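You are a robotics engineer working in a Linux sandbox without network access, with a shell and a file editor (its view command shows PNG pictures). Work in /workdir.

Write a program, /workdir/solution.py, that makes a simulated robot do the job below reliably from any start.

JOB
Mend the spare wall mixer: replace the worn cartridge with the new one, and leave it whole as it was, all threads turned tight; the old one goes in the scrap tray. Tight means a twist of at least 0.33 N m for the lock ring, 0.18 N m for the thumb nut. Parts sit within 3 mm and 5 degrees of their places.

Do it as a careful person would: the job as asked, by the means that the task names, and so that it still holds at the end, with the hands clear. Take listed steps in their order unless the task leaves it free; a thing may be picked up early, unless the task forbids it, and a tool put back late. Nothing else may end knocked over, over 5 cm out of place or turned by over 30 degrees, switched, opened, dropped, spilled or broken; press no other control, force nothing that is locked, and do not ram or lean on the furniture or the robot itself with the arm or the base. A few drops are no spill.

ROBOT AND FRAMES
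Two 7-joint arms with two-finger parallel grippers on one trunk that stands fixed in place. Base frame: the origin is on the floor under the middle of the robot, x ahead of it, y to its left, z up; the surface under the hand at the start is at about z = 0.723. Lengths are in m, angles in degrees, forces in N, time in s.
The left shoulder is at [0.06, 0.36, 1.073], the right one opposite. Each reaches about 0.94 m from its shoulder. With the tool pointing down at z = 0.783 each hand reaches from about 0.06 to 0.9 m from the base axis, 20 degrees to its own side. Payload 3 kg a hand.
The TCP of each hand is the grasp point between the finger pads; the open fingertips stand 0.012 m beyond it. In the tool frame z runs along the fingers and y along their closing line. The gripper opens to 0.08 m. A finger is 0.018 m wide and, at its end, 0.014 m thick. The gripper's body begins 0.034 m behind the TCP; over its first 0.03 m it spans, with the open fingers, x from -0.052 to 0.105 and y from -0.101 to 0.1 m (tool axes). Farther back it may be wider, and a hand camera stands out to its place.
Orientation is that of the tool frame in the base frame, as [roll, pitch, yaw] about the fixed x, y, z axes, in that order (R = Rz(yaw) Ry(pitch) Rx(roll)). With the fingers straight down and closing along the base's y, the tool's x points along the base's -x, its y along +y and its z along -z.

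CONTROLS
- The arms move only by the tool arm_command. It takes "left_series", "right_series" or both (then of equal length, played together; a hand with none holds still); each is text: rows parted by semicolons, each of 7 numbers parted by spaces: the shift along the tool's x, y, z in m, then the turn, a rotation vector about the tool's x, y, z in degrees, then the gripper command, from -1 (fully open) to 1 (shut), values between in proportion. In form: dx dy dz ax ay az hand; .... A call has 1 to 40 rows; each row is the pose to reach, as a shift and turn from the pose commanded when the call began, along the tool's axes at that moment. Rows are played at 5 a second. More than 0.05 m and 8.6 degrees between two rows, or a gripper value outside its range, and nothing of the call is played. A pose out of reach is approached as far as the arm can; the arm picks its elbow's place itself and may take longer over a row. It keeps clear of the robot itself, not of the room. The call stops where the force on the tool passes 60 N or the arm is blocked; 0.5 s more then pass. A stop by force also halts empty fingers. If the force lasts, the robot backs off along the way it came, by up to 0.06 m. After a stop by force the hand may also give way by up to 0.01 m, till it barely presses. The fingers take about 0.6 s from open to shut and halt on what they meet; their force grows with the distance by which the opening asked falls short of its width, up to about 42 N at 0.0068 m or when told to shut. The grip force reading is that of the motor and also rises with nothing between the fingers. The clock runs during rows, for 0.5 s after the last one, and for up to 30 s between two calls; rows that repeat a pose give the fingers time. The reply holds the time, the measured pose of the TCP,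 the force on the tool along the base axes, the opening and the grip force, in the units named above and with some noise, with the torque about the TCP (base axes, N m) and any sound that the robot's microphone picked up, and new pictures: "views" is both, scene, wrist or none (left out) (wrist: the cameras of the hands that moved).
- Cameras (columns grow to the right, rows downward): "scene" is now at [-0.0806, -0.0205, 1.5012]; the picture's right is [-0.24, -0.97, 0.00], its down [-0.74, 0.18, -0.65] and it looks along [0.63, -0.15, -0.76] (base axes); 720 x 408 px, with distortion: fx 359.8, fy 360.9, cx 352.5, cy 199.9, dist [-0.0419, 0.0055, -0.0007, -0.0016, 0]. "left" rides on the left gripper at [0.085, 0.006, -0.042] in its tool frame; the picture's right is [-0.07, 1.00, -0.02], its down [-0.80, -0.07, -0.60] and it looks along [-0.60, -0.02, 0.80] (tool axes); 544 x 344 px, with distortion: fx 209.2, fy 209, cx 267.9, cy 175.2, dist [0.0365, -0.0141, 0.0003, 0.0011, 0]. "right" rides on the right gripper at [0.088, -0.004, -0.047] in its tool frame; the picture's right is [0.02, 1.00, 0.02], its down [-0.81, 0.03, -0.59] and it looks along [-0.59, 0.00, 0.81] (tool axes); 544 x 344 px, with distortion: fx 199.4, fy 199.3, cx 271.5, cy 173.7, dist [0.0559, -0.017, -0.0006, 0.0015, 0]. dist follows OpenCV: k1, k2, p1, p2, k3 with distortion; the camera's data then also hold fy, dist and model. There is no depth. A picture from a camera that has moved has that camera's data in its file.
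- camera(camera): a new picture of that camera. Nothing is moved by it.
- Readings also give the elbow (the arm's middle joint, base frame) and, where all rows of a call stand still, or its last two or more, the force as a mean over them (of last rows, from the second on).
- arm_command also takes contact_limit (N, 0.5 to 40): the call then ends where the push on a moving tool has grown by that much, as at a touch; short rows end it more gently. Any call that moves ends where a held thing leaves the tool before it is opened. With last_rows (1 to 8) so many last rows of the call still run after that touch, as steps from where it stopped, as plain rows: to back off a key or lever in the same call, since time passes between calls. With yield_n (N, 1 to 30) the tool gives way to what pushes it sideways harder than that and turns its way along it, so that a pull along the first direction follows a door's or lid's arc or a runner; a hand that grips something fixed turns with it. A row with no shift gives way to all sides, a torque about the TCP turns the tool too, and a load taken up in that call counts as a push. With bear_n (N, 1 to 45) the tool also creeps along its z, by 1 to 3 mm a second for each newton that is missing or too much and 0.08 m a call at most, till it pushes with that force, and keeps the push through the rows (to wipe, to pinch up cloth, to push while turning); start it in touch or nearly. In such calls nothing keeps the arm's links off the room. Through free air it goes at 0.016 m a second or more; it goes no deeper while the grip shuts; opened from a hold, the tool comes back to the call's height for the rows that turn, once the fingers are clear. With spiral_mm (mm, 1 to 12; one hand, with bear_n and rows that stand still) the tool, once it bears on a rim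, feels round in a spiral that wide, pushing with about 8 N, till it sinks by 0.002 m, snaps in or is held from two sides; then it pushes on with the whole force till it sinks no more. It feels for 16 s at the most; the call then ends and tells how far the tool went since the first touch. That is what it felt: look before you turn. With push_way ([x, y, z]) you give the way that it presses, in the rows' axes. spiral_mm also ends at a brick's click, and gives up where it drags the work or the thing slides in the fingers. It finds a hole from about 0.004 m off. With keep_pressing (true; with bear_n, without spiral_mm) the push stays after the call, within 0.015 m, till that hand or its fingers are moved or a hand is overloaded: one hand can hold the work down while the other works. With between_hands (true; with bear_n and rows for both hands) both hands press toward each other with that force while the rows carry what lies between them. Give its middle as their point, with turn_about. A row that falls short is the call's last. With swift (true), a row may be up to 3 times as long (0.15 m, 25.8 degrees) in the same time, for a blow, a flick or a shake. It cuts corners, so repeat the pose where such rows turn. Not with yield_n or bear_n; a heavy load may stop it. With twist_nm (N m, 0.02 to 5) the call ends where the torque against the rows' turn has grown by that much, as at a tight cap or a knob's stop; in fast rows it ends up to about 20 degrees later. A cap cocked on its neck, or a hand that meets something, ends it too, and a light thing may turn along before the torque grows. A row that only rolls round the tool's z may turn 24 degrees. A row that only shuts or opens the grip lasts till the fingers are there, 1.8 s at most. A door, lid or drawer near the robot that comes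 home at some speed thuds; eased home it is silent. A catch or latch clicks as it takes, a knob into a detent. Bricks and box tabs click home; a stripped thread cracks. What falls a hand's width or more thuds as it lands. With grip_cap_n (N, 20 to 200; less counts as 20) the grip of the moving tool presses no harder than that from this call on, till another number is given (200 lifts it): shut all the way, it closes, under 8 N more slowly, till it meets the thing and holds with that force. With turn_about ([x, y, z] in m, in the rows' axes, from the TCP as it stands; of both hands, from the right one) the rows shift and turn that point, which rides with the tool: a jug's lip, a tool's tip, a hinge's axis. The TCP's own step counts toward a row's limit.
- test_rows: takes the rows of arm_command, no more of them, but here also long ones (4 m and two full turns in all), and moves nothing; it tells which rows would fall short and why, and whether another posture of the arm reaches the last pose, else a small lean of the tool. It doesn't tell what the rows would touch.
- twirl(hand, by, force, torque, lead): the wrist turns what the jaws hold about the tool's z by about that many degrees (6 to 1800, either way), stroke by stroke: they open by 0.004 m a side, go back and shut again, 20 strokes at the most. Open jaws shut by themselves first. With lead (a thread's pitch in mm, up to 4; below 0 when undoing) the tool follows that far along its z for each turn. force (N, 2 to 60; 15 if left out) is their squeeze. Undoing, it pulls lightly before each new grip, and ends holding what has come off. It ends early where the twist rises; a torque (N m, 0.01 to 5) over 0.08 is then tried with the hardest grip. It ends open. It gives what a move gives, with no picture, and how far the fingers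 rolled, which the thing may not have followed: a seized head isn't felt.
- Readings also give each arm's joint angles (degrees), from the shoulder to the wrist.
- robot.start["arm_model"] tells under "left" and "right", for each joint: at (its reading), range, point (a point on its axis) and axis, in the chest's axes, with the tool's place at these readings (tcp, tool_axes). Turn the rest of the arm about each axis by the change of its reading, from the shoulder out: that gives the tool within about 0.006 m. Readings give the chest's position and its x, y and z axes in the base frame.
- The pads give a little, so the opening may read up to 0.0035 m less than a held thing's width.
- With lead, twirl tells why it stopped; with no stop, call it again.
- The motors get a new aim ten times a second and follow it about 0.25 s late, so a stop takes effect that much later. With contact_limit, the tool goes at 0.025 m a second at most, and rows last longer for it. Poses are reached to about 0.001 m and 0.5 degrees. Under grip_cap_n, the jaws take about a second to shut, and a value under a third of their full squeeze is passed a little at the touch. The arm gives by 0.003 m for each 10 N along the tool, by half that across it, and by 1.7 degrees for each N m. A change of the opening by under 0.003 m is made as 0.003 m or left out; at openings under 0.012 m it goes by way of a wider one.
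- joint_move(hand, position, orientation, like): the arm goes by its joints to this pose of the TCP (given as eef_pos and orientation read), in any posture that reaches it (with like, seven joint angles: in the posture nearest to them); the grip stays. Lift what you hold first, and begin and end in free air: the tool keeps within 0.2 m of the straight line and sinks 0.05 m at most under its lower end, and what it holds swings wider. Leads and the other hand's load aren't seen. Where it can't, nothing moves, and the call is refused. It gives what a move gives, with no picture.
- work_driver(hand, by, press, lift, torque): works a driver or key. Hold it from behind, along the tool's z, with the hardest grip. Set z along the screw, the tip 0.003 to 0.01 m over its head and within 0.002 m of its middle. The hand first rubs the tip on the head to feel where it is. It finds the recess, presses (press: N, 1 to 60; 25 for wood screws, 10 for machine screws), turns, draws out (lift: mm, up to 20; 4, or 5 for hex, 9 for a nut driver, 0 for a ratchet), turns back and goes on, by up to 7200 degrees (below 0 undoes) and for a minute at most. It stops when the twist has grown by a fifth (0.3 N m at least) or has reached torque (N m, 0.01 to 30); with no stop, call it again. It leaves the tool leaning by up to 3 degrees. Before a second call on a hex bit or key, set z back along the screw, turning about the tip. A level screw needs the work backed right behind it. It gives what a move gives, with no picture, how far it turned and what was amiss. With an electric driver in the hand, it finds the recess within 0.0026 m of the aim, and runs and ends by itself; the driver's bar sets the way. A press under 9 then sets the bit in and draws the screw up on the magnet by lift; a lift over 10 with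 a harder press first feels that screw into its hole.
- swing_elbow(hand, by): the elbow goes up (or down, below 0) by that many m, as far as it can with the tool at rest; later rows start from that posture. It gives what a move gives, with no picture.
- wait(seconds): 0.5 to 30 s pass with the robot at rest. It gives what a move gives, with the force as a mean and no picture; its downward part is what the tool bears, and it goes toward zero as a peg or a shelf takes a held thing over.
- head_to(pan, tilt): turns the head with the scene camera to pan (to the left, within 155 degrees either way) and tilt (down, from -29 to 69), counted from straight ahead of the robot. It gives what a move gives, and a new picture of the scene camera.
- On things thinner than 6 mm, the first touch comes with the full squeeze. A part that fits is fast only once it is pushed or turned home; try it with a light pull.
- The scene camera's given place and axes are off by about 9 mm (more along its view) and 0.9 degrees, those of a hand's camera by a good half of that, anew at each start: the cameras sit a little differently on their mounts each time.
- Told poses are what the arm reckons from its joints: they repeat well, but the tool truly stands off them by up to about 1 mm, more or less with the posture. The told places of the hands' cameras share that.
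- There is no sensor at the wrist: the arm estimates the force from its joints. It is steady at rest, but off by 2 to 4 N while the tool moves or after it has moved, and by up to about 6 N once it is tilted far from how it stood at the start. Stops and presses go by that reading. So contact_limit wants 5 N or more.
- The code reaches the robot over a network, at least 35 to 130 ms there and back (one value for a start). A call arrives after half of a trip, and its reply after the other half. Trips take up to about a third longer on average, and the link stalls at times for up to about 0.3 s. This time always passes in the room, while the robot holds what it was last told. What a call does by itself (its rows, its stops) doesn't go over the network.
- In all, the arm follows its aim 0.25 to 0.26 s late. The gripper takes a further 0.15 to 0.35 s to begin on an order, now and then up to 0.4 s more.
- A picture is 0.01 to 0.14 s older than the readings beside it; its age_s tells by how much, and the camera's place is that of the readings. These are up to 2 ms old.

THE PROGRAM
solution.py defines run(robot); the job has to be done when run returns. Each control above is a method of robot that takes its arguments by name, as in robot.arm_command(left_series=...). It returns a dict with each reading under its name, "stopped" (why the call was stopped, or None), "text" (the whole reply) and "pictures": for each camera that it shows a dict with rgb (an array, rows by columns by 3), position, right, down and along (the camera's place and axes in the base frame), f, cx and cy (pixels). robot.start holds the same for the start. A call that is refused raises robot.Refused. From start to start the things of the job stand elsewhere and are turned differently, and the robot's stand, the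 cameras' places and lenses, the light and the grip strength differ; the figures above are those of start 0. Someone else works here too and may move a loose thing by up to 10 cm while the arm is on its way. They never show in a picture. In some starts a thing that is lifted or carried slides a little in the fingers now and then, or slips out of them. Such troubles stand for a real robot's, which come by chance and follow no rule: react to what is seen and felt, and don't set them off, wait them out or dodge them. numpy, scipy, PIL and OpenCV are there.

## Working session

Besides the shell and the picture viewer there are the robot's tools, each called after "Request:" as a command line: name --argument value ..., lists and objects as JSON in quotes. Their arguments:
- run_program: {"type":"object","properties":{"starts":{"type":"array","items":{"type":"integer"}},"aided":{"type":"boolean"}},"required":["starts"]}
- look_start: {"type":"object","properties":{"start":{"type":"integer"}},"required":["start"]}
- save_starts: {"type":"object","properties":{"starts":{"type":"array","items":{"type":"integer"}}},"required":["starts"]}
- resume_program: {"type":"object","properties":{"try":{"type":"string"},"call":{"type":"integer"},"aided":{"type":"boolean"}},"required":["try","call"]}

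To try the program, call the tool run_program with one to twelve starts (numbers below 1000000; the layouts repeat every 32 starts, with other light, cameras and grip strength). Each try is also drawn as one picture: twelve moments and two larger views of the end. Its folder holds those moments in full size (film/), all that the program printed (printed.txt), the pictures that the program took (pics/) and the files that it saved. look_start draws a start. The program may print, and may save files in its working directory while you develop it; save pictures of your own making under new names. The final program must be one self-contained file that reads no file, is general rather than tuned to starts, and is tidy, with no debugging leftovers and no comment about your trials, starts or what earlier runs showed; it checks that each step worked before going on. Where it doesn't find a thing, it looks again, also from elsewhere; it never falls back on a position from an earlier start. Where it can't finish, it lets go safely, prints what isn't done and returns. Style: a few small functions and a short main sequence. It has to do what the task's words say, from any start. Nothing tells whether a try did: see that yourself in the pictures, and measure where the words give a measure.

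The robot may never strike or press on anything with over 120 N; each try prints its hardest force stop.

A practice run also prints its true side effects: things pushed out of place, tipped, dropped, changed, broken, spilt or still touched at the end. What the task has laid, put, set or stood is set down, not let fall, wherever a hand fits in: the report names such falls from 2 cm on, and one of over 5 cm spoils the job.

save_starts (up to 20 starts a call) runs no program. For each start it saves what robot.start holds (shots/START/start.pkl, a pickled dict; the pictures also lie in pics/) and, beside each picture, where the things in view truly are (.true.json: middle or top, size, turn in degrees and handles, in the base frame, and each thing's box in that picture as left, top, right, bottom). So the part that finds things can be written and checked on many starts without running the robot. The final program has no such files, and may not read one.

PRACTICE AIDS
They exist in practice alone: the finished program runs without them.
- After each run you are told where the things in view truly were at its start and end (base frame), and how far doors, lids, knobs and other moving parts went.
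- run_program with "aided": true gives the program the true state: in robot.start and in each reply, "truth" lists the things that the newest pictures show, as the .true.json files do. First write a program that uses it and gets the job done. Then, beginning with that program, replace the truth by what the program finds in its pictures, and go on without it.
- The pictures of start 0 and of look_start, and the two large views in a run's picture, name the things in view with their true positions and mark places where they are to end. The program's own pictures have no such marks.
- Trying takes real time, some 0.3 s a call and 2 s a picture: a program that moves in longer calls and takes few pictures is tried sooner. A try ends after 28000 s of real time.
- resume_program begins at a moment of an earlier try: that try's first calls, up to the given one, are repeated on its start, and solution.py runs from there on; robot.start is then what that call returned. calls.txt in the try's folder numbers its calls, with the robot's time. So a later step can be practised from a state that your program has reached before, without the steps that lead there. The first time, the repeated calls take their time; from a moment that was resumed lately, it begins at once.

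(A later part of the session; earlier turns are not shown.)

```bash
cd /workdir && cat src/h_steps.py src/z_dev.py dev/off.py dev/lg dev/cl.py dev/pic.py dev/ed.py
```

```text
# ---------------------------------------------------------------- the job

def take_off(bench, part):
    locate(bench, part)
    if bench.on_mixer(part):
        park(bench, part, bench.arms[:1])


def scrap(bench, part):
    fetch(bench, part, turned_round(raised(bench.tray, TRAY_FLOOR)), False)
    for _ in range(4):
        goal, view = hover_over(bench, raised(bench.tray, TRAY_FLOOR))
        tray = spot_tray(bench, view)
        if tray is None:
            find_tray(bench)
        else:
            bench.tray = tray
            if apart(goal, tray) < 12 * MM:
                return set_down(bench, goal)
    raise Trouble("the scrap tray does not stay in place")


def insert(bench, part):
    """Lowers the held part on its seat, or on the start of its thread."""
    arm, lead_in = bench.arm, part.thread[0] if part.thread else 0
    goal = bench.seat(part) if part.keyed else easiest_goal(bench, turned_round(bench.seat(part)))
    turn = inv(bench.seat(part)) @ goal
    bench.travel(raised(goal @ inv(bench.grip), entry(bench, part)))
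    view = arm.look()
    fit_mixer(bench, [view], PLACE)
    check_grip(bench, view)
    home = raised(bench.seat(part) @ turn @ inv(bench.grip), lead_in)
    arm.move(raised(home, entry(bench, part) - lead_in), within=0.2 * MM)
    arm.press(arm.hand[2, 3] - home[2, 3] + 5 * MM, 7)
    if part.push > 10:
        arm.press(arm.hand[2, 3] - home[2, 3] + 15 * MM, part.push)
    if arm.hand[2, 3] - home[2, 3] > 3 * MM:
        arm.play([arm.hand] * 3, bear_n=part.push, spiral_mm=3)
    if arm.hand[2, 3] - home[2, 3] > 3 * MM:
        raise Trouble(f"the {part.name} does not go down")
    part.pose = bench.seat(part)


def in_place(bench, part):
    offset = numbers(inv(bench.seat(part)) @ part.pose)
    return norm(offset[:3]) < 2.5 * MM and norm(offset[3:] * [part.keyed, 1, 1]) < 4.5


def fit(bench, part):
    fetch(bench, part, bench.seat(part)[None] if part.keyed else turned_round(bench.seat(part)), True)
    insert(bench, part)
    bench.held = None
    if part.thread:
        if "rose to the torque" not in twirl(bench.arm, by=1800, lead=part.thread[1], torque=part.thread[2]):
            raise Trouble(f"the {part.name} does not turn tight")
    withdraw(bench.arm)
    bench.arm.jaws(WIDE)
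    if not measure(bench, part, bench.seat(part)) or not in_place(bench, part):
        print(f"the {part.name} does not sit right")


def let_go(bench):
    arm = bench.arm
    bench.robot.wait(seconds=2)
    if bench.held:
        bench.held.pose = arm.hand @ bench.grip
        if not bench.on_mixer(bench.held):
            bench.held.pose = pose(*bench.floor(bench.held.pose[:3, 3]))
    bench.held = None
    arm.jaws(WIDE)


def persist(step, bench, part):
    for _ in range(3):
        try:
            return step(bench, part)
        except Trouble as trouble:
            print(f"Trying again: {trouble}."[:100])
            let_go(bench)
            if "nowhere" in str(trouble): raise
    raise Trouble("gave up")


def run(robot):
    bench = Bench(robot)
    try:
        find_mixer(bench)
        *covers, worn, new = bench.parts = make_parts(bench.unit)
        for part in [*covers, worn]:
            part.pose = bench.seat(part)
        find_tray(bench)
        locate(bench, new)
        for part in covers:
            persist(take_off, bench, part)
        persist(scrap, bench, worn)
        for part in [new, *reversed(covers)]:
            persist(fit, bench, part)
    except Trouble as trouble:
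        print(f"Not done: {trouble}.")
    bench.travel(bench.arm.home)


# ======== DEV ONLY ========
import pickle, time, traceback
np.set_printoptions(precision=1, suppress=True, linewidth=220)
LOG, IMS, TRUE, STATE = [], [], {}, {'n': 0, 't': 0, 'bench': None, 'depth': 0}
NAMES = {'lever': 'mixer lever'}
def log(*a):
    LOG.append('%4d %6.1f ' % (STATE['n'], STATE['t']) + ' ' * STATE['depth'] + ' '.join(str(x) for x in a))
def rel(T):
    b = STATE['bench']; v = numbers(inv(b.mixer) @ T); v[:3] *= 1000
    return v
class Spy:
    def __init__(s, robot):
        s.robot, s.start, s.calls = robot, robot.start, []
        s.note(robot.start)
    def note(s, r):
        for t in r.get('truth') or []:
            o, b = TRUE.get(t['name']), STATE['bench']
            held = bool(b and b.held and b.held.name in t['name'])
            if o and 'centre' in t and not held and not o['held'] and norm(np.subtract(o['centre'], t['centre'])) > 0.014:
                log('** MOVED', t['name'], 'since', o['n'], o['centre'], o['yaw'], '->', t['centre'], t['yaw'], t['tilt'], 'hand', b.arm.hand[:3, 3] * 1000)
            TRUE[t['name']] = dict(t, n=STATE['n'], held=held)
    def __getattr__(s, name):
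        def f(**kw):
            r = getattr(s.robot, name)(**kw)
            STATE['n'] += 1; STATE['t'] = r.get('time', STATE['t']); s.note(r)
            b = STATE['bench']
            s.calls.append((STATE['n'], name, kw, {k: v for k, v in r.items() if k != 'pictures'}, b and dict(mixer=b.mixer, unit=b.unit, mount=b.arm.mount, hand=b.arm.hand, opening=b.arm.opening, held=b.held and b.held.name, grip=b.grip, tray=b.tray, poses={p.name: p.pose for p in b.parts})))
            for p in (r.get('pictures') or {}).values(): p['n'] = STATE['n']
            opts = {k: v for k, v in kw.items() if 'series' not in k and k != 'camera'}
            if name not in ('camera', 'head_to', 'test_rows') and (r.get('stopped') or opts):
                h = kw.get('hand') or ('left' if 'left_series' in kw else 'right')
                z = (r[h + '_eef_pos'][2] - b.mixer[2, 3]) * 1000 if b.mixer is not None else 0
                log('.', name, opts, 'z %.1f open %.1f' % (z, 1000 * r[h + '_opening']), 'F', r[h + '_wrist_force'], r.get('fingers rolled', ''), (r.get('stopped') or '').replace('the force on the tool changed by as much as was asked; the commanded pose now lies on the row\'s line, as far along as the tool got', 'TOUCH')[:260])
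            if 'heard' in r['text']: log('** ', [l for l in r['text'].split('\n') if 'heard' in l])
            return r
        return f
def draw(v, sh, T, size=260, text=''):
    eye = placed(inv(T), v.eye); m = sh.outline(eye) & ~sh.hides(sh.points, eye)
    uv = v.pixels(placed(T, sh.points[m])); d = v.pixels(placed(T, sh.points[m] + sh.spans[m] * .15)) - uv
    h, w = v.rgb.shape[:2]; q = np.clip(uv, 0, [w, h]); c = (q.max(0) + q.min(0)) / 2
    z = min(6, size / ((q.max(0) - q.min(0)).max() + 24))
    A = np.array([[-z, 0, size / 2 + z * c[0]], [0, -z, size / 2 + z * c[1]]])
    rgb = v.rgb.copy(); rgb[~v.free] *= [1, .8, .8]
    im = cv2.warpAffine(rgb, A, (size, size), flags=cv2.INTER_CUBIC).clip(0, 255); im = (255 * (im / 255) ** .65).astype(np.uint8)
    for a, b in zip((uv - d) @ A[:, :2].T + A[:, 2], (uv + d) @ A[:, :2].T + A[:, 2]):
        if abs(a).max() < 5000: cv2.line(im, tuple((a * 16).astype(int).tolist()), tuple((b * 16).astype(int).tolist()), (0, 255, 0), 1, cv2.LINE_AA, 4)
    cv2.putText(im, text, (3, 13), 0, .45, (255, 255, 0), 1)
    return im
def true_of(part):
    t = TRUE.get(NAMES.get(part.name, part.name)); b = STATE['bench']
    if not t: return ''
    c = placed(inv(b.mixer), [*t['centre'][:2], t['foot_top_z'][0]]) * 1000
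    return 'TRUE@%d %s yaw %.0f tilt %s' % (t['n'], c, wrapped(t['yaw'] + 90 - bearing(b.mixer[:, 0])), t['tilt'])
def wrap(name, after=None, before=None):
    f = globals()[name]
    def g(*a, **k):
        if before: log(name, before(*a, **k)); STATE['depth'] += 1
        t = time.process_time()
        try: r = f(*a, **k)
        except Trouble as e:
            log('!!', name, e); raise
        finally:
            if before: STATE['depth'] -= 1
        if after: log(name, '->', after(r, *a, **k), '(%.0fs)' % (time.process_time() - t) if time.process_time() - t > 3 else '')
        return r
    globals()[name] = g
def _fit(r, views, shape, guess, spread, *a, **k):
    part = [p for p in STATE['bench'].parts if p.shape is shape][0]
    try: IMS.append(draw(views[-1], shape, r[0], text='%d %s %.2f' % (views[-1].picture.get('n', 0), part.name, r[1])))
    except Exception: pass
    d = numbers(inv(guess) @ r[0]); d[:3] *= 1000
    return '%s x%d %.2f at %s moved %s %s' % (part.name, len(views), r[1], rel(r[0]), d, true_of(part))
wrap('fit_outline', _fit)
wrap('fit_mixer', lambda r, b, v, u: '%s %s s %.3f mount %s' % (r, np.round(numbers(b.mixer)[:4] * [1000, 1000, 1000, 1], 2).tolist(), b.unit * 1000, None if b.arm.mount is None else b.arm.mount * 1000))
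wrap('spot_tray', lambda r, b, v: '%s true %s' % (None if r is None else numbers(r)[:4] * [1000, 1000, 1000, 1], [TRUE.get('scrap tray', {}).get(k) for k in ('centre', 'yaw')]))
wrap('choose_grip', lambda r, *a, **k: r and '%s %s w %.1f' % (r[0].name, rel(r[1]), r[2] * 1000))
wrap('measure', lambda r, *a, **k: r)
wrap('grasp', lambda r, b, *a: 'opening %.1f' % (b.arm.opening * 1000))
for _n in ('take_off', 'scrap', 'fit', 'park', 'insert', 'locate'): wrap(_n, before=lambda b, p, *a, **k: p.name)
wrap('set_down', before=lambda b, g: rel(g))
_init = Bench.__init__
def _binit(self, robot):
    _init(self, robot); STATE['bench'] = self
Bench.__init__ = _binit
_run = run
def run(robot):
    spy = Spy(robot); spy.Refused = robot.Refused; t = time.process_time()
    try: _run(spy)
    except Exception: log(traceback.format_exc()); print(traceback.format_exc()[-400:])
    try:
        spy.head_to(pan=5, tilt=52)
        for p in STATE['bench'].parts: log('END', p.name, 'seat %.1f' % (p.seat * 1000), true_of(p))
    except Exception: log(traceback.format_exc())
    print('calls', STATE['n'], 'time', STATE['t'], 'cpu %.0f' % (time.process_time() - t))
    open('log.txt', 'w').write('\n'.join(LOG) + '\n')
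    pickle.dump(spy.calls, open('calls.pkl', 'wb'))
    for k in range(0, len(IMS), 35):
        ims = IMS[k:k + 35]; ims += [np.zeros_like(ims[0])] * (-len(ims) % 7)
        cv2.imwrite('fits%d.jpg' % (k // 35), np.vstack([np.hstack(ims[j:j + 7]) for j in range(0, len(ims), 7)])[..., ::-1])
import glob,pickle,time,sys
from tools import load,montage,picmap
exec(''.join(open(f).read() for f in sorted(glob.glob('/workdir/src/[a-h]_*.py'))))
_src=open('/workdir/src/z_dev.py').read(); exec(_src[_src.index('def draw'):_src.index('def true_of')])
np.set_printoptions(precision=2,suppress=True,linewidth=200)
class FakeRobot:
    start=pickle.load(open('/workdir/shots/0/start.pkl','rb'))
class Run:
    def __init__(s,name):
        s.dir=glob.glob('/workdir/runs/'+name)[0]; s.name=s.dir.split('/')[-1]
        s.calls={c[0]:c for c in pickle.load(open(s.dir+'/calls.pkl','rb'))}; s.pics=picmap(s.dir)
    def view(s,n,mount='logged'):
        c=s.calls[n]; b=c[4]; cam=c[2].get('camera','scene')
        if cam=='scene': return View(load(s.pics[n]))
        arm=Arm(FakeRobot,cam)
        v=View(dict(load(s.pics[n]),n=n),b['mount'] if isinstance(mount,str) else mount,[placed(b['hand'],f) for f in arm.fingers(b['opening'])]); v.hand=b['hand']
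        return v
    def bench(s,n):
        c=s.calls[n]; b=c[4]; B=Bench(FakeRobot); B.mixer,B.unit,B.tray,B.grip=b['mixer'],b['unit'],b['tray'],b['grip']
        B.arm=B.arms[c[2].get('camera')=='right' or 'right_series' in c[2]]; B.arm.mount=b['mount']; B.arm.hand=b['hand']; B.arm.opening=b['opening']
        B.parts=make_parts(B.unit)
        for p in B.parts:
            p.pose=b['poses'].get(p.name)
            if p.name==b['held']: B.held=p
        B.arms.sort(key=lambda arm: norm(B.mixer[:3,3]-arm.shoulder))
        return B
    def truth(s,n=10**9):
        T={}
        for k,c in s.calls.items():
            if k<=n:
                for t in c[3].get('truth') or []: T[t['name'].replace('mixer ','')]=dict(t,n=k)
        return T
def runs(pat): return [Run(d.split('/')[-1]) for d in sorted(glob.glob('/workdir/runs/'+pat))]
#!/bin/bash
# lg RUN from to
awk -v a=${2:-0} -v b=${3:-99999} '($1+0>=a && $1+0<=b) || $1+0==0' /workdir/runs/$1/log.txt | grep -v "measure -> True\| locate " | sed -e 's/  */ /g; s/\[ /[/g; s/fit_outline -> /FIT /; s/arm_command //; s/stopped in row [0-9]* ([a-z]* hand): //; s/.hand.: .[a-z]*., //; s/.contact_limit.: //; s/the commanded pose is now the measured one//' | cut -c1-${W:-200}
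import pickle,sys
run,a,b=sys.argv[1],int(sys.argv[2]),int(sys.argv[3]); name=sys.argv[4] if len(sys.argv)>4 else '-'
for c in pickle.load(open(f'/workdir/runs/{run}/calls.pkl','rb')):
    if not a<=c[0]<=b: continue
    r=c[3]; h=c[2].get('hand') or c[2].get('camera') or ('left' if 'left_series' in c[2] else 'right')
    t=[(x.get('centre'),x.get('tilt'),x['yaw']) for x in r.get('truth') or [] if name in x['name']]
    print(c[0],r.get('time'),c[1][:5],h[0],*[r.get(h+k) for k in('_eef_pos','_orientation','_opening','_grasp_force','_wrist_force') if h+k in r],*t,*[l[:110] for l in r['text'].split('\n') if not l.startswith(('time','left_','right_','chest','head pan','left joints','right joints','taken'))])
import sys
from tools import *
# usage: pic.py run n1,n2,.. [cols] [scale] [crop]
run=glob.glob(f'/workdir/runs/{sys.argv[1]}')[0]
fs=picmap(run)
sel=sys.argv[2]
ks=[k for k in sorted(fs) if int(sel.split(':')[0])<=k<=int(sel.split(':')[1])] if ':' in sel else [min(fs,key=lambda k:abs(k-int(x))) for x in sel.split(',')]
cols=int(sys.argv[3]) if len(sys.argv)>3 else 3
sc=float(sys.argv[4]) if len(sys.argv)>4 else 1
ims=[]
for k in ks:
    f=fs[k]; im=cv2.imread(f)[...,::-1]
    if 'scene' not in f: im=im[::-1,::-1]
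    if len(sys.argv)>5:
        x0,y0,x1,y1=map(int,sys.argv[5:9]); im=im[y0:y1,x0:x1]
    im=cv2.resize(im,None,fx=sc,fy=sc,interpolation=cv2.INTER_CUBIC if sc>=1 else cv2.INTER_AREA)
    im=(255*(im/255.)**0.75).astype(np.uint8)
    cv2.putText(im,f.split('/')[-1][:-4],(3,14),0,0.5,(255,255,0),1); ims.append(im)
montage(ims,cols,'/workdir/dev/m1.png')
def sub(f,a,b,end=None):
    f='/workdir/src/'+f; s=open(f).read()
    if end is None:
        assert a in s,(f,a); s=s.replace(a,b)
    else:
        i=s.index(a); j=s.index(end,i+1) if end else len(s); s=s[:i]+b+s[j:]
    open(f,'w').write(s)
```

```bash
cd /workdir && ls runs | tail -30 && ls runs/018* | head -30 && cat src/x1.py && W=230 dev/lg $(ls runs | grep '^018.*22') 0 9999
```

```text
011_start7
011_start8
012_start0
013_start0
014_start0
014_start1
014_start15
014_start8
015_start1
016_start0
016_start1
016_start15
016_start22
016_start30
016_start8
017_start15
017_start19
017_start22
017_start26
017_start3
017_start8
018_start0
018_start15
018_start22
018_start3
018_start30
018_start8
019_start0
020_start30
021_start15
runs/018_start0:
calls.pkl
calls.txt
film
film.png
fits0.jpg
log.txt
pics
printed.txt
solution.py

runs/018_start15:
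calls.pkl
calls.txt
film
film.png
fits0.jpg
log.txt
pics
printed.txt
solution.py

runs/018_start22:
calls.pkl
calls.txt
film
film.png
fits0.jpg
fits1.jpg
log.txt
def run(robot):
    a = Arm(robot, 'left'); a.gap = 0
    last = {}
    rd = a.read
    def read(r): last.update(r); return rd(r)
    a.read = read
    def show(tag):
        print(tag, (a.hand[:3, 3] * 1000), round(a.opening * 1000, 1), last['left_wrist_force'], last['left_ft_torque'], [(x['foot_top_z'][0], x['tilt'], x['yaw']) for x in last['truth'] if x['name'] == 'new cartridge'], (last['stopped'] or '')[:30])
    robot.camera(camera='left')
    for k in range(13):
        a.play([raised(a.hand, -0.002)] * 2); show('')
        if last['left_wrist_force'][2] > 46: break
    robot.camera(camera='left')
 25 32.4 fit_mixer -> True [742.41, 25.71, 714.14, -8.87] s 1.038 mount [3.3 0.7 -7. -5.5 -3.4 -6.6] 
 27 36.9 spot_tray -> None true [[0.702, -0.318, 0.728], -108.0] 
 29 38.4 spot_tray -> None true [[0.702, -0.318, 0.728], -108.0] 
 31 40.5 spot_tray -> None true [[0.702, -0.318, 0.728], -108.0] 
 33 43.3 spot_tray -> [690.6 -314. 714.1 -18.4] true [[0.702, -0.318, 0.728], -108.0] 
 46 63.2 fit_mixer -> True [742.41, 25.71, 714.14, -8.87] s 1.038 mount [0.2 -2. -6. 1.5 2. -7.9] 
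 49 68.8 . {12} z 116.4 open 79.9 F [-1.1, -0.8, 0.8] 
 56 79.1 FIT new cartridge x3 0.27 at [72.3 -190.4 -0.7 8.9 0. 0. ] moved [0.3 -0.9 -0.7 0. 0. 0. ] TRUE@56 [74.8 -190.5 -0.1] yaw -160 tilt 0 
 56 79.1 FIT new cartridge x3 0.29 at [72.2 -190.4 -0.7 -163.3 0. 0. ] moved [0.1 0. 0. 1.8 0. 0. ] TRUE@56 [74.8 -190.5 -0.1] yaw -160 tilt 0 
 56 79.1 measure -> False 
 61 90.2 . {12} z 115.0 open 79.9 F [0.1, -1.3, 1.4] 
 68 100.5 FIT new cartridge x3 0.28 at [72.5 -190.7 -0.5 8.9 0. 0. ] moved [-0.2 -0.6 -0.5 0. 0. 0. ] TRUE@68 [74.8 -190.5 -0.1] yaw -160 tilt 0 
 68 100.5 FIT new cartridge x3 0.26 at [73.9 -190.2 0.4 113.3 0. 0. ] moved [-0.7 -1.3 0.9 -27.6 0. 0. ] TRUE@68 [74.8 -190.5 -0.1] yaw -160 tilt 0 
 68 100.5 measure -> False 
 77 116.6 FIT new cartridge x3 0.29 at [72.5 -190.7 -0.4 8.9 0. 0. ] moved [-1.7 0.3 -0.4 0. 0. 0. ] TRUE@77 [74.8 -190.5 -0.1] yaw -160 tilt 0 
 77 116.6 FIT new cartridge x3 0.30 at [72.4 -190.5 -0.7 112.3 0. 0. ] moved [0.2 -0.1 -0.3 -25.6 0. 0. ] TRUE@77 [74.8 -190.5 -0.1] yaw -160 tilt 0 
 77 116.6 take_off thumb nut
 85 132.8 FIT thumb nut x3 0.47 at [1.3 0.1 127.2 -0. -0.9 1.9] moved [1.3 0.1 -0.7 -0. -0.9 1.9] TRUE@85 [0.7 -0.6 127.9] yaw -0 tilt 0 
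 85 132.8 park thumb nut
 85 132.8 choose_grip -> left [1.2 -0.2 143.8 -0. 0. 0. ] w 23.9 
 90 144.6 FIT thumb nut x1 0.60 at [1.1 -0.3 127.2 -0. 0. 0. ] moved [-0.2 -0.2 0. 0. 0. 0. ] TRUE@90 [0.7 -0.6 127.9] yaw -0 tilt 0 
 92 148.6 . {10} z 144.2 open 43.9 F [1.1, -0.1, 2.2] 
 96 152.9 grasp -> opening 22.4 
 97 215.4 . twirl {'force': 40, 'by': -1800, 'lead': -1.0, 'torque': 1.2} z 147.2 open 35.7 F [2.5, 0.6, 1.6] -800.0 
 98 288.6 . twirl {'force': 40, 'by': -1800, 'lead': -1.0, 'torque': 1.2} z 154.7 open 22.8 F [1.6, -0.3, -1.0] -910.0 it has come off its thread and is still held
 99 290.3 . {40} z 173.7 open 22.4 F [-0.6, 0.7, -1.0] 
 101 296.4 . {12} z 115.5 open 22.4 F [1.2, 1.2, 0.7] 
 103 297.4 FIT thumb nut x1 0.61 at [-139.7 79.4 98.6 -0.1 0.3 -0.6] moved [0.1 -0.4 -1.6 0. 0.6 -0.3] TRUE@103 [-140.4 79.6 97.9] yaw 179 tilt 2 
 103 297.4 set_down [-140. 80. 0. 0. 0. 0.]
 105 302.1 . {12} z 31.7 open 22.4 F [1.6, -0.1, -0.6] 
 107 305.4 . {6} z 17.7 open 22.4 F [0.0, 0.9, 0.0] TOUCH
 109 308.2 . {6} z 14.8 open 32.6 F [1.3, 1.7, -1.4] 
 113 314.3 take_off lever
 121 328.7 FIT lever x3 0.40 at [0.4 -0.3 107.5 -0.4 0.2 -1.2] moved [0.4 -0.3 0.3 -0.4 0.2 -1.2] TRUE@121 [-34.7 -1.1 106.9] yaw -0 tilt 0 
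 121 328.7 park lever
 121 328.7 choose_grip -> left [0.5 -0.1 124.1 -0.4 0. 0. ] w 27.0 
 123 331.2 FIT lever x1 0.37 at [1.5 -1.4 107.5 -0.4 0. 0. ] moved [1. -1.3 0. 0. 0. 0. ] TRUE@123 [-34.7 -1.1 106.9] yaw -0 tilt 0 
 125 335.6 . {10} z 124.3 open 46.9 F [-0.1, 2.7, 1.3] 
 129 340.0 grasp -> opening 26.2 
 130 342.6 . {40} z 163.3 open 26.2 F [0.2, 1.0, -1.2] 
 133 348.0 . {12} z 117.4 open 26.2 F [0.1, 0.6, 1.6] 
 135 348.9 FIT lever x1 0.48 at [-138.5 -21.9 100.3 0.1 -4.4 -0.2] moved [1.5 -2.1 0.1 -0.1 -4.3 -0.2] TRUE@135 [-175.1 -22. 98.9] yaw -0 tilt 1 
 135 348.9 set_down [-140. -20. 0. 0. 0. 0.]
 137 353.5 . {6} z 16.8 open 26.2 F [0.6, 0.8, -0.2] TOUCH
 139 356.2 . {6} z 13.8 open 36.0 F [1.7, 0.7, 0.8] 
 143 362.3 take_off cover sleeve
 151 376.3 FIT cover sleeve x3 0.43 at [1. 0.2 73.1 -0. -1. 0.3] moved [1. 0.2 0.1 -0. -1. 0.3] TRUE@151 [0.7 -0.6 72.9] yaw -0 tilt 0 
 151 376.3 park cover sleeve
 151 376.3 choose_grip -> left [0.7 0.1 107.5 -0. 0. 0. ] w 51.4 
 153 378.7 FIT cover sleeve x1 0.43 at [0.3 -0.5 73. -0. 0. 0. ] moved [-0.5 -0.7 0. -0. 0. 0. ] TRUE@153 [0.7 -0.6 72.9] yaw -0 tilt 0 
 155 382.7 . {10} z 108.0 open 71.7 F [1.0, 0.4, 0.2] 
 159 387.0 grasp -> opening 51.0 
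 160 391.4 . {40} z 180.5 open 51.0 F [0.0, 0.7, -2.2] 
 163 397.1 . {12} z 133.7 open 51.0 F [-1.2, 0.4, 1.0] 
 165 398.0 FIT cover sleeve x1 0.55 at [-20.8 239.3 101.2 0. -0.2 0.1] moved [-0.8 -0.9 0.7 0. -0.2 0.1] TRUE@165 [-20.3 238. 99.9] yaw -0 tilt 0 
 165 398.0 set_down [-20. 240. 0. 0. 0. 0.]
 167 402.8 . {6} z 34.6 open 51.0 F [-0.4, -0.1, -0.2] TOUCH
 169 405.5 . {6} z 31.6 open 60.9 F [1.4, -0.1, 0.2] 
 173 411.1 take_off lock ring
 181 425.7 FIT lock ring x3 0.39 at [0. 0.3 75.4 -0. 1.1 0.6] moved [0. 0.3 -0.3 -0. 1.1 0.6] TRUE@181 [0.7 -0.6 75.9] yaw -175 tilt 0 
 181 425.7 park lock ring
 181 425.7 choose_grip -> left [0.3 0.1 107. -0. 0. 0. ] w 42.9 
 184 428.8 FIT lock ring x1 0.40 at [0.1 -0. 75.4 -0. 0. 0. ] moved [-0.2 -0.2 0. 0. 0. 0. ] TRUE@184 [0.7 -0.6 75.9] yaw -175 tilt 0 
 186 432.6 . {10} z 107.1 open 62.6 F [-0.4, 0.7, 2.3] 
 190 437.1 grasp -> opening 42.8 
 191 503.8 . twirl {'force': 40, 'by': -1800, 'lead': -1.5, 'torque': 1.2} z 112.6 open 65.3 F [-1.7, 3.0, 1.2] -810.0 
 192 522.7 . twirl {'force': 40, 'by': -1800, 'lead': -1.5, 'torque': 1.2} z 117.6 open 42.2 F [0.2, 0.7, -0.5] -180.0 it has come off its thread and is still held
 193 527.0 . {40} z 188.1 open 42.2 F [0.2, 1.5, 0.0] 
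 195 533.1 . {12} z 131.2 open 42.2 F [-1.8, 1.7, -1.2] 
 197 533.9 FIT lock ring x1 0.66 at [-141.6 199.7 98.4 0.1 0.9 -0.1] moved [-1.7 -0.4 -1.3 -0. 0.9 -0.1] TRUE@197 [-140.8 199. 98.9] yaw 1 tilt 0 
 197 533.9 set_down [-140. 200. 0. 0. 0. 0.]
 199 538.4 . {6} z 32.7 open 42.2 F [1.8, 0.8, -0.9] TOUCH
 201 540.9 . {6} z 29.6 open 52.4 F [1.2, -0.1, 1.7] 
 205 546.6 scrap worn cartridge
 213 561.0 FIT worn cartridge x3 0.31 at [0.3 -0.1 64.2 0.8 0.1 0.2] moved [0.3 -0.1 0.3 0.8 0.1 0.2] TRUE@213 [-1.3 -0.9 62.9] yaw -0 tilt 0 
 213 561.0 choose_grip -> right [0.4 -0.1 124.3 0.8 -10. -0. ] w 8.3 
 218 573.1 FIT worn cartridge x1 0.40 at [0.1 -0.1 64.2 0.8 0. 0. ] moved [-0.3 0.1 0. -0. 0. 0. ] TRUE@218 [-1.3 -0.9 62.9] yaw -0 tilt 0 
 220 578.1 . {10} z 124.6 open 27.9 F [0.0, 0.0, 1.0] 
 224 581.9 grasp -> opening 8.2 
 225 584.0 . {40} z 152.2 open 7.8 F [-0.1, -0.9, -0.2] 
 228 587.5 FIT worn cartridge x1 0.43 at [3. -343.2 100.4 3.7 0.3 -0.1] moved [2.2 -0.7 -2.8 -1.8 0.4 -0.4] TRUE@228 [-0.4 -343.9 100.9] yaw 6 tilt 0 
 228 587.5 spot_tray -> [698.9 -317.1 714.1 -18.4] true [[0.702, -0.318, 0.728], -108.0] 
 228 587.5 set_down [1.2 -343.6 4. 5.4 0. 0. ]
 230 591.9 . {6} z 67.4 open 7.8 F [0.6, 0.4, 0.6] TOUCH
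 232 594.4 . {6} z 64.4 open 17.7 F [-0.6, 0.0, 0.1] 
 236 600.4 fit new cartridge
 243 612.9 FIT new cartridge x3 0.28 at [72.2 -190.7 -0.4 8.9 0. 0. ] moved [-0.2 -0.2 -0.4 0. 0. 0. ] TRUE@243 [74.8 -190.5 -0.1] yaw -160 tilt 0 
 243 612.9 FIT new cartridge x3 0.30 at [72.1 -190.9 0.2 112.7 0. 0. ] moved [-0. 0.3 0.6 -28.2 0. 0. ] TRUE@243 [74.8 -190.5 -0.1] yaw -160 tilt 0 
 243 612.9 measure -> False 
 252 628.9 FIT new cartridge x3 0.28 at [72.7 -190.4 -0.7 8.9 0. 0. ] moved [0.5 0.9 -0.7 0. 0. 0. ] TRUE@252 [74.8 -190.5 -0.1] yaw -160 tilt 0 
 252 628.9 FIT new cartridge x3 0.31 at [72.6 -190.4 -0.5 -159.7 0. 0. ] moved [0.1 -0. 0.2 2.5 0. 0. ] TRUE@252 [74.8 -190.5 -0.1] yaw -160 tilt 0 
 252 628.9 choose_grip -> None 
 252 628.9 park new cartridge
 252 628.9 choose_grip -> right [72.6 -190.4 59.7 20.3 -10. -0. ] w 8.3 
 256 633.8 FIT new cartridge x1 0.45 at [73.9 -190.3 -0.5 -159.7 0. 0. ] moved [-1.3 0.3 0. -0. 0. 0. ] TRUE@256 [74.8 -190.5 -0.1] yaw -160 tilt 0 
 258 638.8 . {10} z 59.8 open 28.9 F [-0.2, -0.5, 0.0] 
 262 642.8 grasp -> opening 8.2 
 265 646.3 FIT new cartridge x1 0.47 at [-138.1 -120. 101.2 -152.4 -0.3 1.2] moved [-2.4 -0.2 0.3 -2.7 -0.4 1.3] TRUE@265 [-138.5 -120.5 101.9] yaw -150 tilt 1 
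 265 646.3 set_down [-140. -120. 0. -150. 0. 0.]
 267 650.9 . {6} z 59.7 open 8.2 F [0.3, -1.0, 0.8] TOUCH
 269 653.6 . {6} z 56.8 open 18.0 F [-0.4, -0.3, -0.2] 
 280 671.7 FIT new cartridge x3 0.26 at [-140.2 -119.7 0.4 8.9 0. 0. ] moved [-0.1 0.4 0.4 0. 0. 0. ] TRUE@280 [-138.8 -118.5 -0.1] yaw -151 tilt 0 
 280 671.7 FIT new cartridge x3 0.29 at [-140.7 -119.9 0.7 -167.1 0. 0. ] moved [0.4 0.4 0.3 25. 0. 0. ] TRUE@280 [-138.8 -118.5 -0.1] yaw -151 tilt 0 
 280 671.7 measure -> False 
 289 687.8 FIT new cartridge x3 0.24 at [-140.5 -119.8 0.4 8.9 0. 0. ] moved [0.4 -0.4 0.4 0. 0. 0. ] TRUE@289 [-138.8 -118.5 -0.1] yaw -151 tilt 0 
 289 687.8 FIT new cartridge x3 0.25 at [-141.2 -119.4 0.7 -170.2 0. 0. ] moved [0.7 -0.2 0.3 21.9 0. 0. ] TRUE@289 [-138.8 -118.5 -0.1] yaw -151 tilt 0 
 289 687.8 measure -> False 
 298 703.9 FIT new cartridge x3 0.26 at [-140.6 -119.6 0.5 8.9 0. 0. ] moved [-1.1 -0.2 0.5 0. 0. 0. ] TRUE@298 [-138.8 -118.5 -0.1] yaw -151 tilt 0 
 298 703.9 FIT new cartridge x3 0.27 at [-140.9 -119.8 0.6 -170.9 0. 0. ] moved [0.3 0.2 0.1 21.3 0. 0. ] TRUE@298 [-138.8 -118.5 -0.1] yaw -151 tilt 0 
 298 703.9 measure -> False 
 305 718.7 FIT new cartridge x3 0.25 at [-140.7 -119.7 0.2 8.9 0. 0. ] moved [-0.3 1.3 0.2 0. 0. 0. ] TRUE@305 [-138.8 -118.5 -0.1] yaw -151 tilt 0 
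 305 718.7 FIT new cartridge x3 0.26 at [-141.1 -120. 0.6 -171.8 0. 0. ] moved [0.3 0.4 0.3 26.4 0. 0. ] TRUE@305 [-138.8 -118.5 -0.1] yaw -151 tilt 0 
 305 718.7 measure -> False 
 314 735.1 FIT new cartridge x3 0.27 at [-140.2 -119.6 0.7 8.9 0. 0. ] moved [1.2 -1.2 0.7 0. 0. 0. ] TRUE@314 [-138.8 -118.5 -0.1] yaw -151 tilt 0 
 314 735.1 FIT new cartridge x3 0.30 at [-140.7 -119.9 0.6 -166.5 0. 0. ] moved [0.4 0.3 -0.1 22.7 0. 0. ] TRUE@314 [-138.8 -118.5 -0.1] yaw -151 tilt 0 
 314 735.1 measure -> False 
 321 749.7 FIT new cartridge x3 0.28 at [-140.6 -119.4 0.1 8.9 0. 0. ] moved [0.8 -0.4 0.1 0. 0. 0. ] TRUE@321 [-138.8 -118.5 -0.1] yaw -151 tilt 0 
 321 749.7 FIT new cartridge x3 0.32 at [-140.7 -119.2 0.2 -167.4 0. 0. ] moved [0.1 -0.2 0.1 33.7 0. 0. ] TRUE@321 [-138.8 -118.5 -0.1] yaw -151 tilt 0 
 321 749.7 choose_grip -> left [-140.7 -119.2 60.4 -167.4 0. 0. ] w 8.3 
 326 765.1 . {12} z 108.0 open 79.9 F [0.2, 2.3, 0.2] 
 328 766.0 FIT new cartridge x1 0.39 at [-140.9 -119.2 0.2 -167.4 0. 0. ] moved [0.2 -0.1 0. -0. 0. 0. ] TRUE@328 [-138.8 -118.5 -0.1] yaw -151 tilt 0 
 330 771.0 . {10} z 60.7 open 28.6 F [-1.2, 0.9, -0.1] 
 334 774.8 grasp -> opening 8.2 
 334 774.8 insert new cartridge
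 338 783.8 . {12} z 151.9 open 8.2 F [0.4, 0.9, 1.5] 
 340 784.7 fit_mixer -> True [742.99, 25.69, 714.47, -8.87] s 1.038 mount [3.3 0.7 -7. -5.5 -3.4 -6.6] 
 340 784.7 FIT new cartridge x1 0.45 at [0.9 -0.2 90.4 -1. 2.1 -0.1] moved [1.2 -0.3 -0.6 -0.9 2.2 -0.1] TRUE@340 [-1.9 -1. 90.5] yaw -1 tilt 1 
 344 791.3 . {7} z 128.3 open 8.2 F [3.0, 0.5, 1.1] TOUCH
 345 794.0 . {35} z 123.5 open 8.2 F [-7.7, 4.2, 22.4] 
 356 812.2 FIT new cartridge x3 0.36 at [0.5 -0.7 64.2 0. 0. 0. ] moved [0.5 -0.7 0.4 0. 0. 0. ] TRUE@356 [-1.7 -2. 62.5] yaw -1 tilt 1 
 356 812.2 FIT new cartridge x3 0.33 at [0.1 0.6 64. -88.7 1.7 -0.6] moved [-1.3 0.3 -0.2 -25.7 1.7 -0.6] TRUE@356 [-1.7 -2. 62.5] yaw -1 tilt 1 
 356 812.2 fit lock ring
 358 821.1 . {12} z 66.4 open 79.6 F [1.5, 1.1, -0.4] 
 365 831.6 FIT lock ring x3 0.66 at [-141. 199.9 -0.2 8.9 0. 0. ] moved [-0.4 0. -0.2 0. 0. 0. ] TRUE@365 [-141.3 198.9 -0.5] yaw 1 tilt 0 
 365 831.6 choose_grip -> left [-141. 199.9 31.4 8.9 0. 0. ] w 42.9 
 367 833.6 FIT lock ring x1 0.74 at [-140.9 200. -0.2 8.9 0. 0. ] moved [0.1 0.1 0. 0. 0. 0. ] TRUE@367 [-141.3 198.9 -0.5] yaw 1 tilt 0 
 369 837.3 . {10} z 31.6 open 62.6 F [-0.5, 1.5, 0.9] 
 371 839.9 grasp -> opening 42.8 
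 371 839.9 insert lock ring
 374 846.0 . {12} z 177.8 open 42.8 F [0.7, 2.2, 0.0] 
 376 846.9 fit_mixer -> True [742.82, 25.79, 714.41, -8.87] s 1.038 mount [3.3 0.7 -7. -5.5 -3.4 -6.6] 
 376 846.9 FIT lock ring x1 0.65 at [-1.2 -0.3 146.9 0.3 1.1 -0.2] moved [-1.1 -0.5 0.6 -0. 0.8 -0.1] TRUE@376 [-0.7 -0.9 146.6] yaw -7 tilt 0 
 380 857.7 . {7} z 111.4 open 42.8 F [-0.4, -0.3, 0.1] TOUCH
 381 924.4 . twirl {'force': 40, 'by': 1800, 'lead': 1.5, 'torque': 0.5} z 105.8 open 65.3 F [0.0, 1.4, 0.1] 892.0 the twist at the wrist rose to the torque asked for
 391 938.9 FIT lock ring x3 0.41 at [0.1 0.1 74.2 0. 0.5 0.6] moved [0.1 0.1 -1.5 0. 0.5 0.6] TRUE@391 [0.3 -0.8 74.6] yaw 165 tilt 0 
 391 938.9 fit cover sleeve
 394 946.5 . {12} z 72.9 open 79.9 F [1.0, -0.5, -1.6] 
 401 956.9 FIT cover sleeve x3 0.50 at [-21.5 239. 0. 8.9 0. 0. ] moved [-1.2 -0.6 0. 0. 0. 0. ] TRUE@401 [-20.7 237.9 -0.4] yaw -0 tilt 0 
 401 956.9 choose_grip -> left [-21.5 239. 34.5 8.9 0. 0. ] w 51.4 
 404 959.9 FIT cover sleeve x1 0.58 at [-21.7 238.9 0. 8.9 0. 0. ] moved [-0.3 -0.1 0. 0. 0. 0. ] TRUE@404 [-20.7 237.9 -0.4] yaw -0 tilt 0 
 406 964.0 . {10} z 34.2 open 71.1 F [0.4, 1.1, 0.4] 
 410 968.3 grasp -> opening 51.7 
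 410 968.3 insert cover sleeve
 413 974.3 . {12} z 180.8 open 51.7 F [1.6, -0.7, -1.5] 
 415 975.1 fit_mixer -> True [742.63, 25.87, 714.47, -8.87] s 1.038 mount [3.3 0.7 -7. -5.5 -3.4 -6.6] 
 415 975.1 FIT cover sleeve x1 0.55 at [-0.5 -1.1 146.2 0.1 0.2 0.4] moved [-0.9 -0.6 1. -0. 0.1 0.5] TRUE@415 [0.7 -1.8 144.5] yaw -9 tilt 0 
 419 986.7 . {7} z 107.0 open 51.7 F [1.8, 0.8, 0.3] TOUCH
 429 1003.1 FIT cover sleeve x3 0.42 at [1.6 -0.4 72.8 0. -0.9 -0.1] moved [1.6 -0.4 -0.1 0. -0.9 -0.1] TRUE@429 [0.7 -1.8 72.5] yaw -9 tilt 0 
 429 1003.1 fit lever
 431 1009.2 . {12} z 87.0 open 79.6 F [2.6, 1.2, 1.0] 
 438 1021.7 . {12} z 60.2 open 79.6 F [1.0, -0.8, 2.1] 
 440 1022.5 FIT lever x3 0.40 at [-139.9 -21.7 0.1 -0.4 0. 0. ] moved [0.2 -1.5 0.1 -3.3 0. 0. ] TRUE@440 [-175.3 -22.2 -0.5] yaw -0 tilt 0 
 440 1022.5 choose_grip -> left [-139.9 -21.7 16.7 -0.4 0. 0. ] w 27.0 
 442 1029.0 FIT lever x1 0.41 at [-139.1 -22.3 0.1 -0.4 0. 0. ] moved [0.9 -0.6 0. -0. 0. 0. ] TRUE@442 [-175.3 -22.2 -0.5] yaw -0 tilt 0 
 444 1033.4 . {10} z 16.5 open 46.6 F [0.4, 0.0, -0.2] 
 446 1035.6 grasp -> opening 26.2 
 446 1035.6 insert lever
 449 1041.2 . {12} z 162.7 open 26.2 F [0.5, 0.7, -2.0] 
 451 1042.0 fit_mixer -> True [742.8, 25.64, 714.35, -8.87] s 1.038 mount [3.3 0.7 -7. -5.5 -3.4 -6.6] 
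 451 1042.0 FIT lever x1 0.46 at [2.3 -0.3 145.4 0.3 -4.5 0.8] moved [2.7 -0.7 -0.5 0.4 -4.4 0.7] TRUE@451 [-36. -1.2 145.6] yaw -0 tilt 0 
 455 1050.5 . {7} z 124.1 open 26.2 F [0.1, 0.4, -0.1] TOUCH
 465 1067.8 FIT lever x3 0.39 at [0.6 -1.1 107.3 -2.2 -2.5 -1.3] moved [0.6 -1.1 0.2 -2.2 -2.5 -1.3] TRUE@465 [-35.2 -0.1 102.6] yaw -2 tilt 3 
 465 1067.8 fit thumb nut
 467 1074.9 . {12} z 96.3 open 79.6 F [0.7, -0.3, 0.0] 
 475 1088.5 . {12} z 57.6 open 79.6 F [1.5, 0.4, 1.2] 
 477 1089.4 FIT thumb nut x3 0.72 at [-140.7 80.1 0. 8.9 0. 0. ] moved [-0.3 0.2 0. 0. 0. 0. ] TRUE@477 [-140.8 79.6 -0.4] yaw 179 tilt 0 
 477 1089.4 choose_grip -> left [-140.7 80.1 16.6 -6.1 0. 0. ] w 23.9 
 479 1091.3 FIT thumb nut x1 0.61 at [-140.3 80.1 0. 8.9 0. 0. ] moved [0.3 -0.1 0. 0. 0. 0. ] TRUE@479 [-140.8 79.6 -0.4] yaw 179 tilt 0 
 481 1095.6 . {10} z 16.8 open 43.5 F [0.2, -0.4, -0.9] 
 485 1099.8 grasp -> opening 22.8 
 485 1099.8 insert thumb nut
 488 1105.4 . {12} z 162.4 open 22.8 F [-0.1, 1.1, -0.6] 
 490 1106.2 fit_mixer -> True [742.87, 25.59, 714.12, -8.87] s 1.038 mount [3.3 0.7 -7. -5.5 -3.4 -6.6] 
 490 1106.2 FIT thumb nut x1 0.53 at [0.8 -1. 145.6 15.1 0.3 0.4] moved [0.8 -0.7 -0.9 -0. 0.2 0.3] TRUE@490 [-0.6 -1.7 145.9] yaw -174 tilt 0 
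 494 1111.8 . {7} z 149.0 open 22.8 F [1.4, 1.5, 0.1] TOUCH
 495 1177.3 . twirl {'force': 40, 'by': 1800, 'lead': 1.0, 'torque': 0.3} z 144.8 open 35.7 F [-0.4, 2.3, -1.2] 1120.0 
 496 1224.9 . twirl {'force': 40, 'by': 1800, 'lead': 1.0, 'torque': 0.3} z 143.3 open 35.4 F [1.4, -0.5, -2.0] 429.0 the twist at the wrist rose to the torque asked for
 506 1240.4 FIT thumb nut x3 0.65 at [0.2 -0. 128.4 0. -0.6 -0.2] moved [0.2 -0. 0.5 0. -0.6 -0.2] TRUE@506 [0.2 -0.6 127.9] yaw 63 tilt 0 
 508 1247.7 END thumb nut seat 127.9 TRUE@508 [0.2 -0.6 127.9] yaw 63 tilt 0
 508 1247.7 END lever seat 107.2 TRUE@508 [-35.3 -0. 106.9] yaw -2 tilt 0
 508 1247.7 END cover sleeve seat 72.9 TRUE@508 [0.4 -1.5 72.9] yaw -9 tilt 0
 508 1247.7 END lock ring seat 75.7 TRUE@508 [0.2 -0.6 74.9] yaw 165 tilt 0
 508 1247.7 END worn cartridge seat 63.8 TRUE@508 [0.1 -343.7 3.9] yaw 6 tilt 0
 508 1247.7 END new cartridge seat 63.8 TRUE@508 [-1.8 -0.9 62.9] yaw -2 tilt 0
```

View /workdir/start0/pics/000_scene.png

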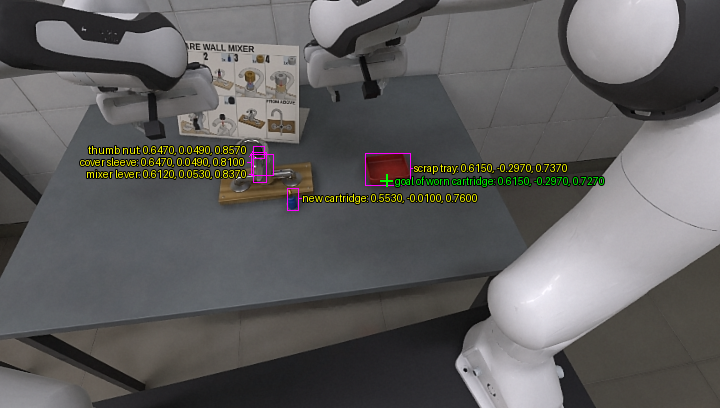

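```bash
cd /workdir && cat runs/021_start15/printed.txt | cut -c1-200; head -3 runs/021_start15/calls.txt | cut -c1-150; W=170 dev/lg 018_start15 235 275; tail -18 runs/021_start15/calls.txt | cut -c1-120
```

```text
 [623.9 172.1 867.4] 8.3 [-1.8, 1.1, 3.2] [0.0, 0.14, 0.09] [(0.803, 0, -80.0)] 
 [623.9 172.1 867.4] 8.3 [-3.3, 1.3, 7.7] [0.02, 0.19, 0.1] [(0.803, 1, -80.0)] 
 [624.  172.1 867.4] 8.3 [-4.3, 1.5, 12.2] [0.06, 0.27, 0.1] [(0.803, 1, -80.0)] 
 [624.2 172.2 867.4] 8.1 [-5.7, 1.9, 16.7] [0.01, 0.35, 0.13] [(0.802, 1, -80.0)] 
 [624.4 172.2 867.2] 8.3 [-6.1, 2.2, 20.5] [0.01, 0.36, 0.14] [(0.802, 1, -80.0)] 
 [624.8 172.3 867. ] 8.3 [-5.3, 2.3, 24.4] [0.0, 0.36, 0.13] [(0.802, 2, -80.0)] 
 [625.5 172.4 866.9] 8.3 [-5.4, 2.3, 26.4] [0.03, 0.37, 0.14] [(0.802, 2, -80.0)] 
 [625.4 172.5 863.9] 8.3 [-3.5, 1.6, 26.0] [0.08, 0.32, 0.06] [(0.799, 2, -80.0)] 
 [625.7 172.4 862.1] 8.3 [-3.5, 1.9, 26.2] [0.17, 0.26, -0.03] [(0.797, 2, -80.0)] 
 [625.3 172.1 861.2] 8.3 [-4.5, 3.2, 31.0] [0.16, 0.43, 0.09] [(0.796, 2, -80.0)] 
 [625.4 172.1 861.1] 8.3 [-5.6, 3.7, 35.3] [0.12, 0.47, 0.07] [(0.796, 2, -80.0)] 
 [625.6 172.1 861. ] 8.3 [-6.7, 4.1, 39.4] [0.13, 0.49, 0.08] [(0.796, 3, -80.0)] 
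 [626.3 172.2 860.3] 8.3 [-5.6, 4.0, 40.7] [0.09, 0.47, 0.06] [(0.795, 4, -80.0)] 
1 4.2 s arm_command
2 6.3 s arm_command
3 6.3 s camera
 236 577.2 fit_mixer -> True [623.19, 172.42, 725.17, 10.23] s 1.077 mount [0.2 0. 6.4 -0.2 -3.5 -1.7] 
 236 577.2 FIT new cartridge x1 0.58 at [3.6 -0.3 91.9 1.5 -1.7 0.7] moved [3.7 0.1 -2. 1.3 -1.7 0.8] TRUE@236 [-2.4 -1. 90.8] yaw 1 tilt 2 
 240 581.8 . {7} z 151.2 open 8.3 F [-0.5, 1.0, 0.5] TOUCH
 241 584.3 . {35} z 150.3 open 8.3 F [-1.3, 0.9, 0.5] TOUCH
 242 587.4 . {'bear_n': 35, 'spiral_mm': 3} z 140.1 open 8.3 F [-1.8, -0.2, -2.2] it sank and bears again, or is held from two sides; 
 242 587.4 !! insert the new cartridge does not go down
 242 587.4 !! fit the new cartridge does not go down
 243 590.0 . wait {'seconds': 2} z 354.9 open 79.9 F [0.2, 1.4, 0.5] 
 244 591.4 fit new cartridge
 251 603.2 FIT new cartridge x3 0.52 at [-0.3 -0.6 78.6 0.2 0.6 0.2] moved [0.5 -0.6 0.1 0. 0. 0. ] TRUE@251 [-2.4 -1. 76.8] yaw 1 tilt 1 
 251 603.2 FIT new cartridge x3 0.53 at [0.1 -0.5 78.5 -1. 0.1 0.5] moved [0.5 0. -0.1 -13.1 -0.6 0.3] TRUE@251 [-2.4 -1. 76.8] yaw 1 tilt 1 
 251 603.2 choose_grip -> left [0.1 -0.7 140.5 -1. 0. 0. ] w 8.6 
 253 606.5 FIT new cartridge x1 0.57 at [0.3 -1.2 78.5 -1. 0. 0. ] moved [0.1 -0.6 0. -0. 0. 0. ] TRUE@253 [-2.4 -1. 76.8] yaw 1 tilt 1 
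 255 611.6 . {10} z 139.5 open 29.2 F [0.1, 0.1, -1.2] 
 259 615.2 grasp -> opening 8.5 
 260 617.4 . {40} z 167.8 open 8.3 F [0.5, 0.6, -1.1] 
 260 617.4 insert new cartridge
 262 619.2 . {12} z 155.3 open 8.3 F [-0.7, 0.8, -1.5] 
 264 620.0 fit_mixer -> True [623.26, 172.15, 725.26, 10.23] s 1.077 mount [0.2 0. 6.4 -0.2 -3.5 -1.7] 
 264 620.0 FIT new cartridge x1 0.58 at [2.2 0.8 94. 1.2 -1. -0.1] moved [2.1 0. -0.8 1.1 -1. -0.1] TRUE@264 [-2.3 0.3 92.7] yaw 1 tilt 1 
 268 624.7 . {7} z 148.4 open 8.3 F [-0.9, 1.0, -0.8] TOUCH
 269 628.7 . {35} z 133.8 open 8.3 F [-2.6, 2.2, 0.9] TOUCH
 270 645.7 . {'bear_n': 35, 'spiral_mm': 3} z 132.3 open 8.3 F [9.4, 2.9, 3.5] 
 270 645.7 !! insert the new cartridge does not go down
 270 645.7 !! fit the new cartridge does not go down
 271 648.3 . wait {'seconds': 2} z 354.8 open 79.9 F [-0.7, 0.8, 1.9] 
208 517.9 s arm_command
209 518.6 s arm_command
210 521.4 s arm_command
211 521.4 s camera
212 522.5 s arm_command
213 523.4 s arm_command
214 524.5 s arm_command
215 525.5 s arm_command
216 526.5 s arm_command
217 527.5 s arm_command
218 528.5 s arm_command
219 529.4 s arm_command
220 530.5 s arm_command
221 531.5 s arm_command
222 532.4 s arm_command
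223 533.4 s arm_command
224 534.4 s arm_command
225 534.5 s camera
```

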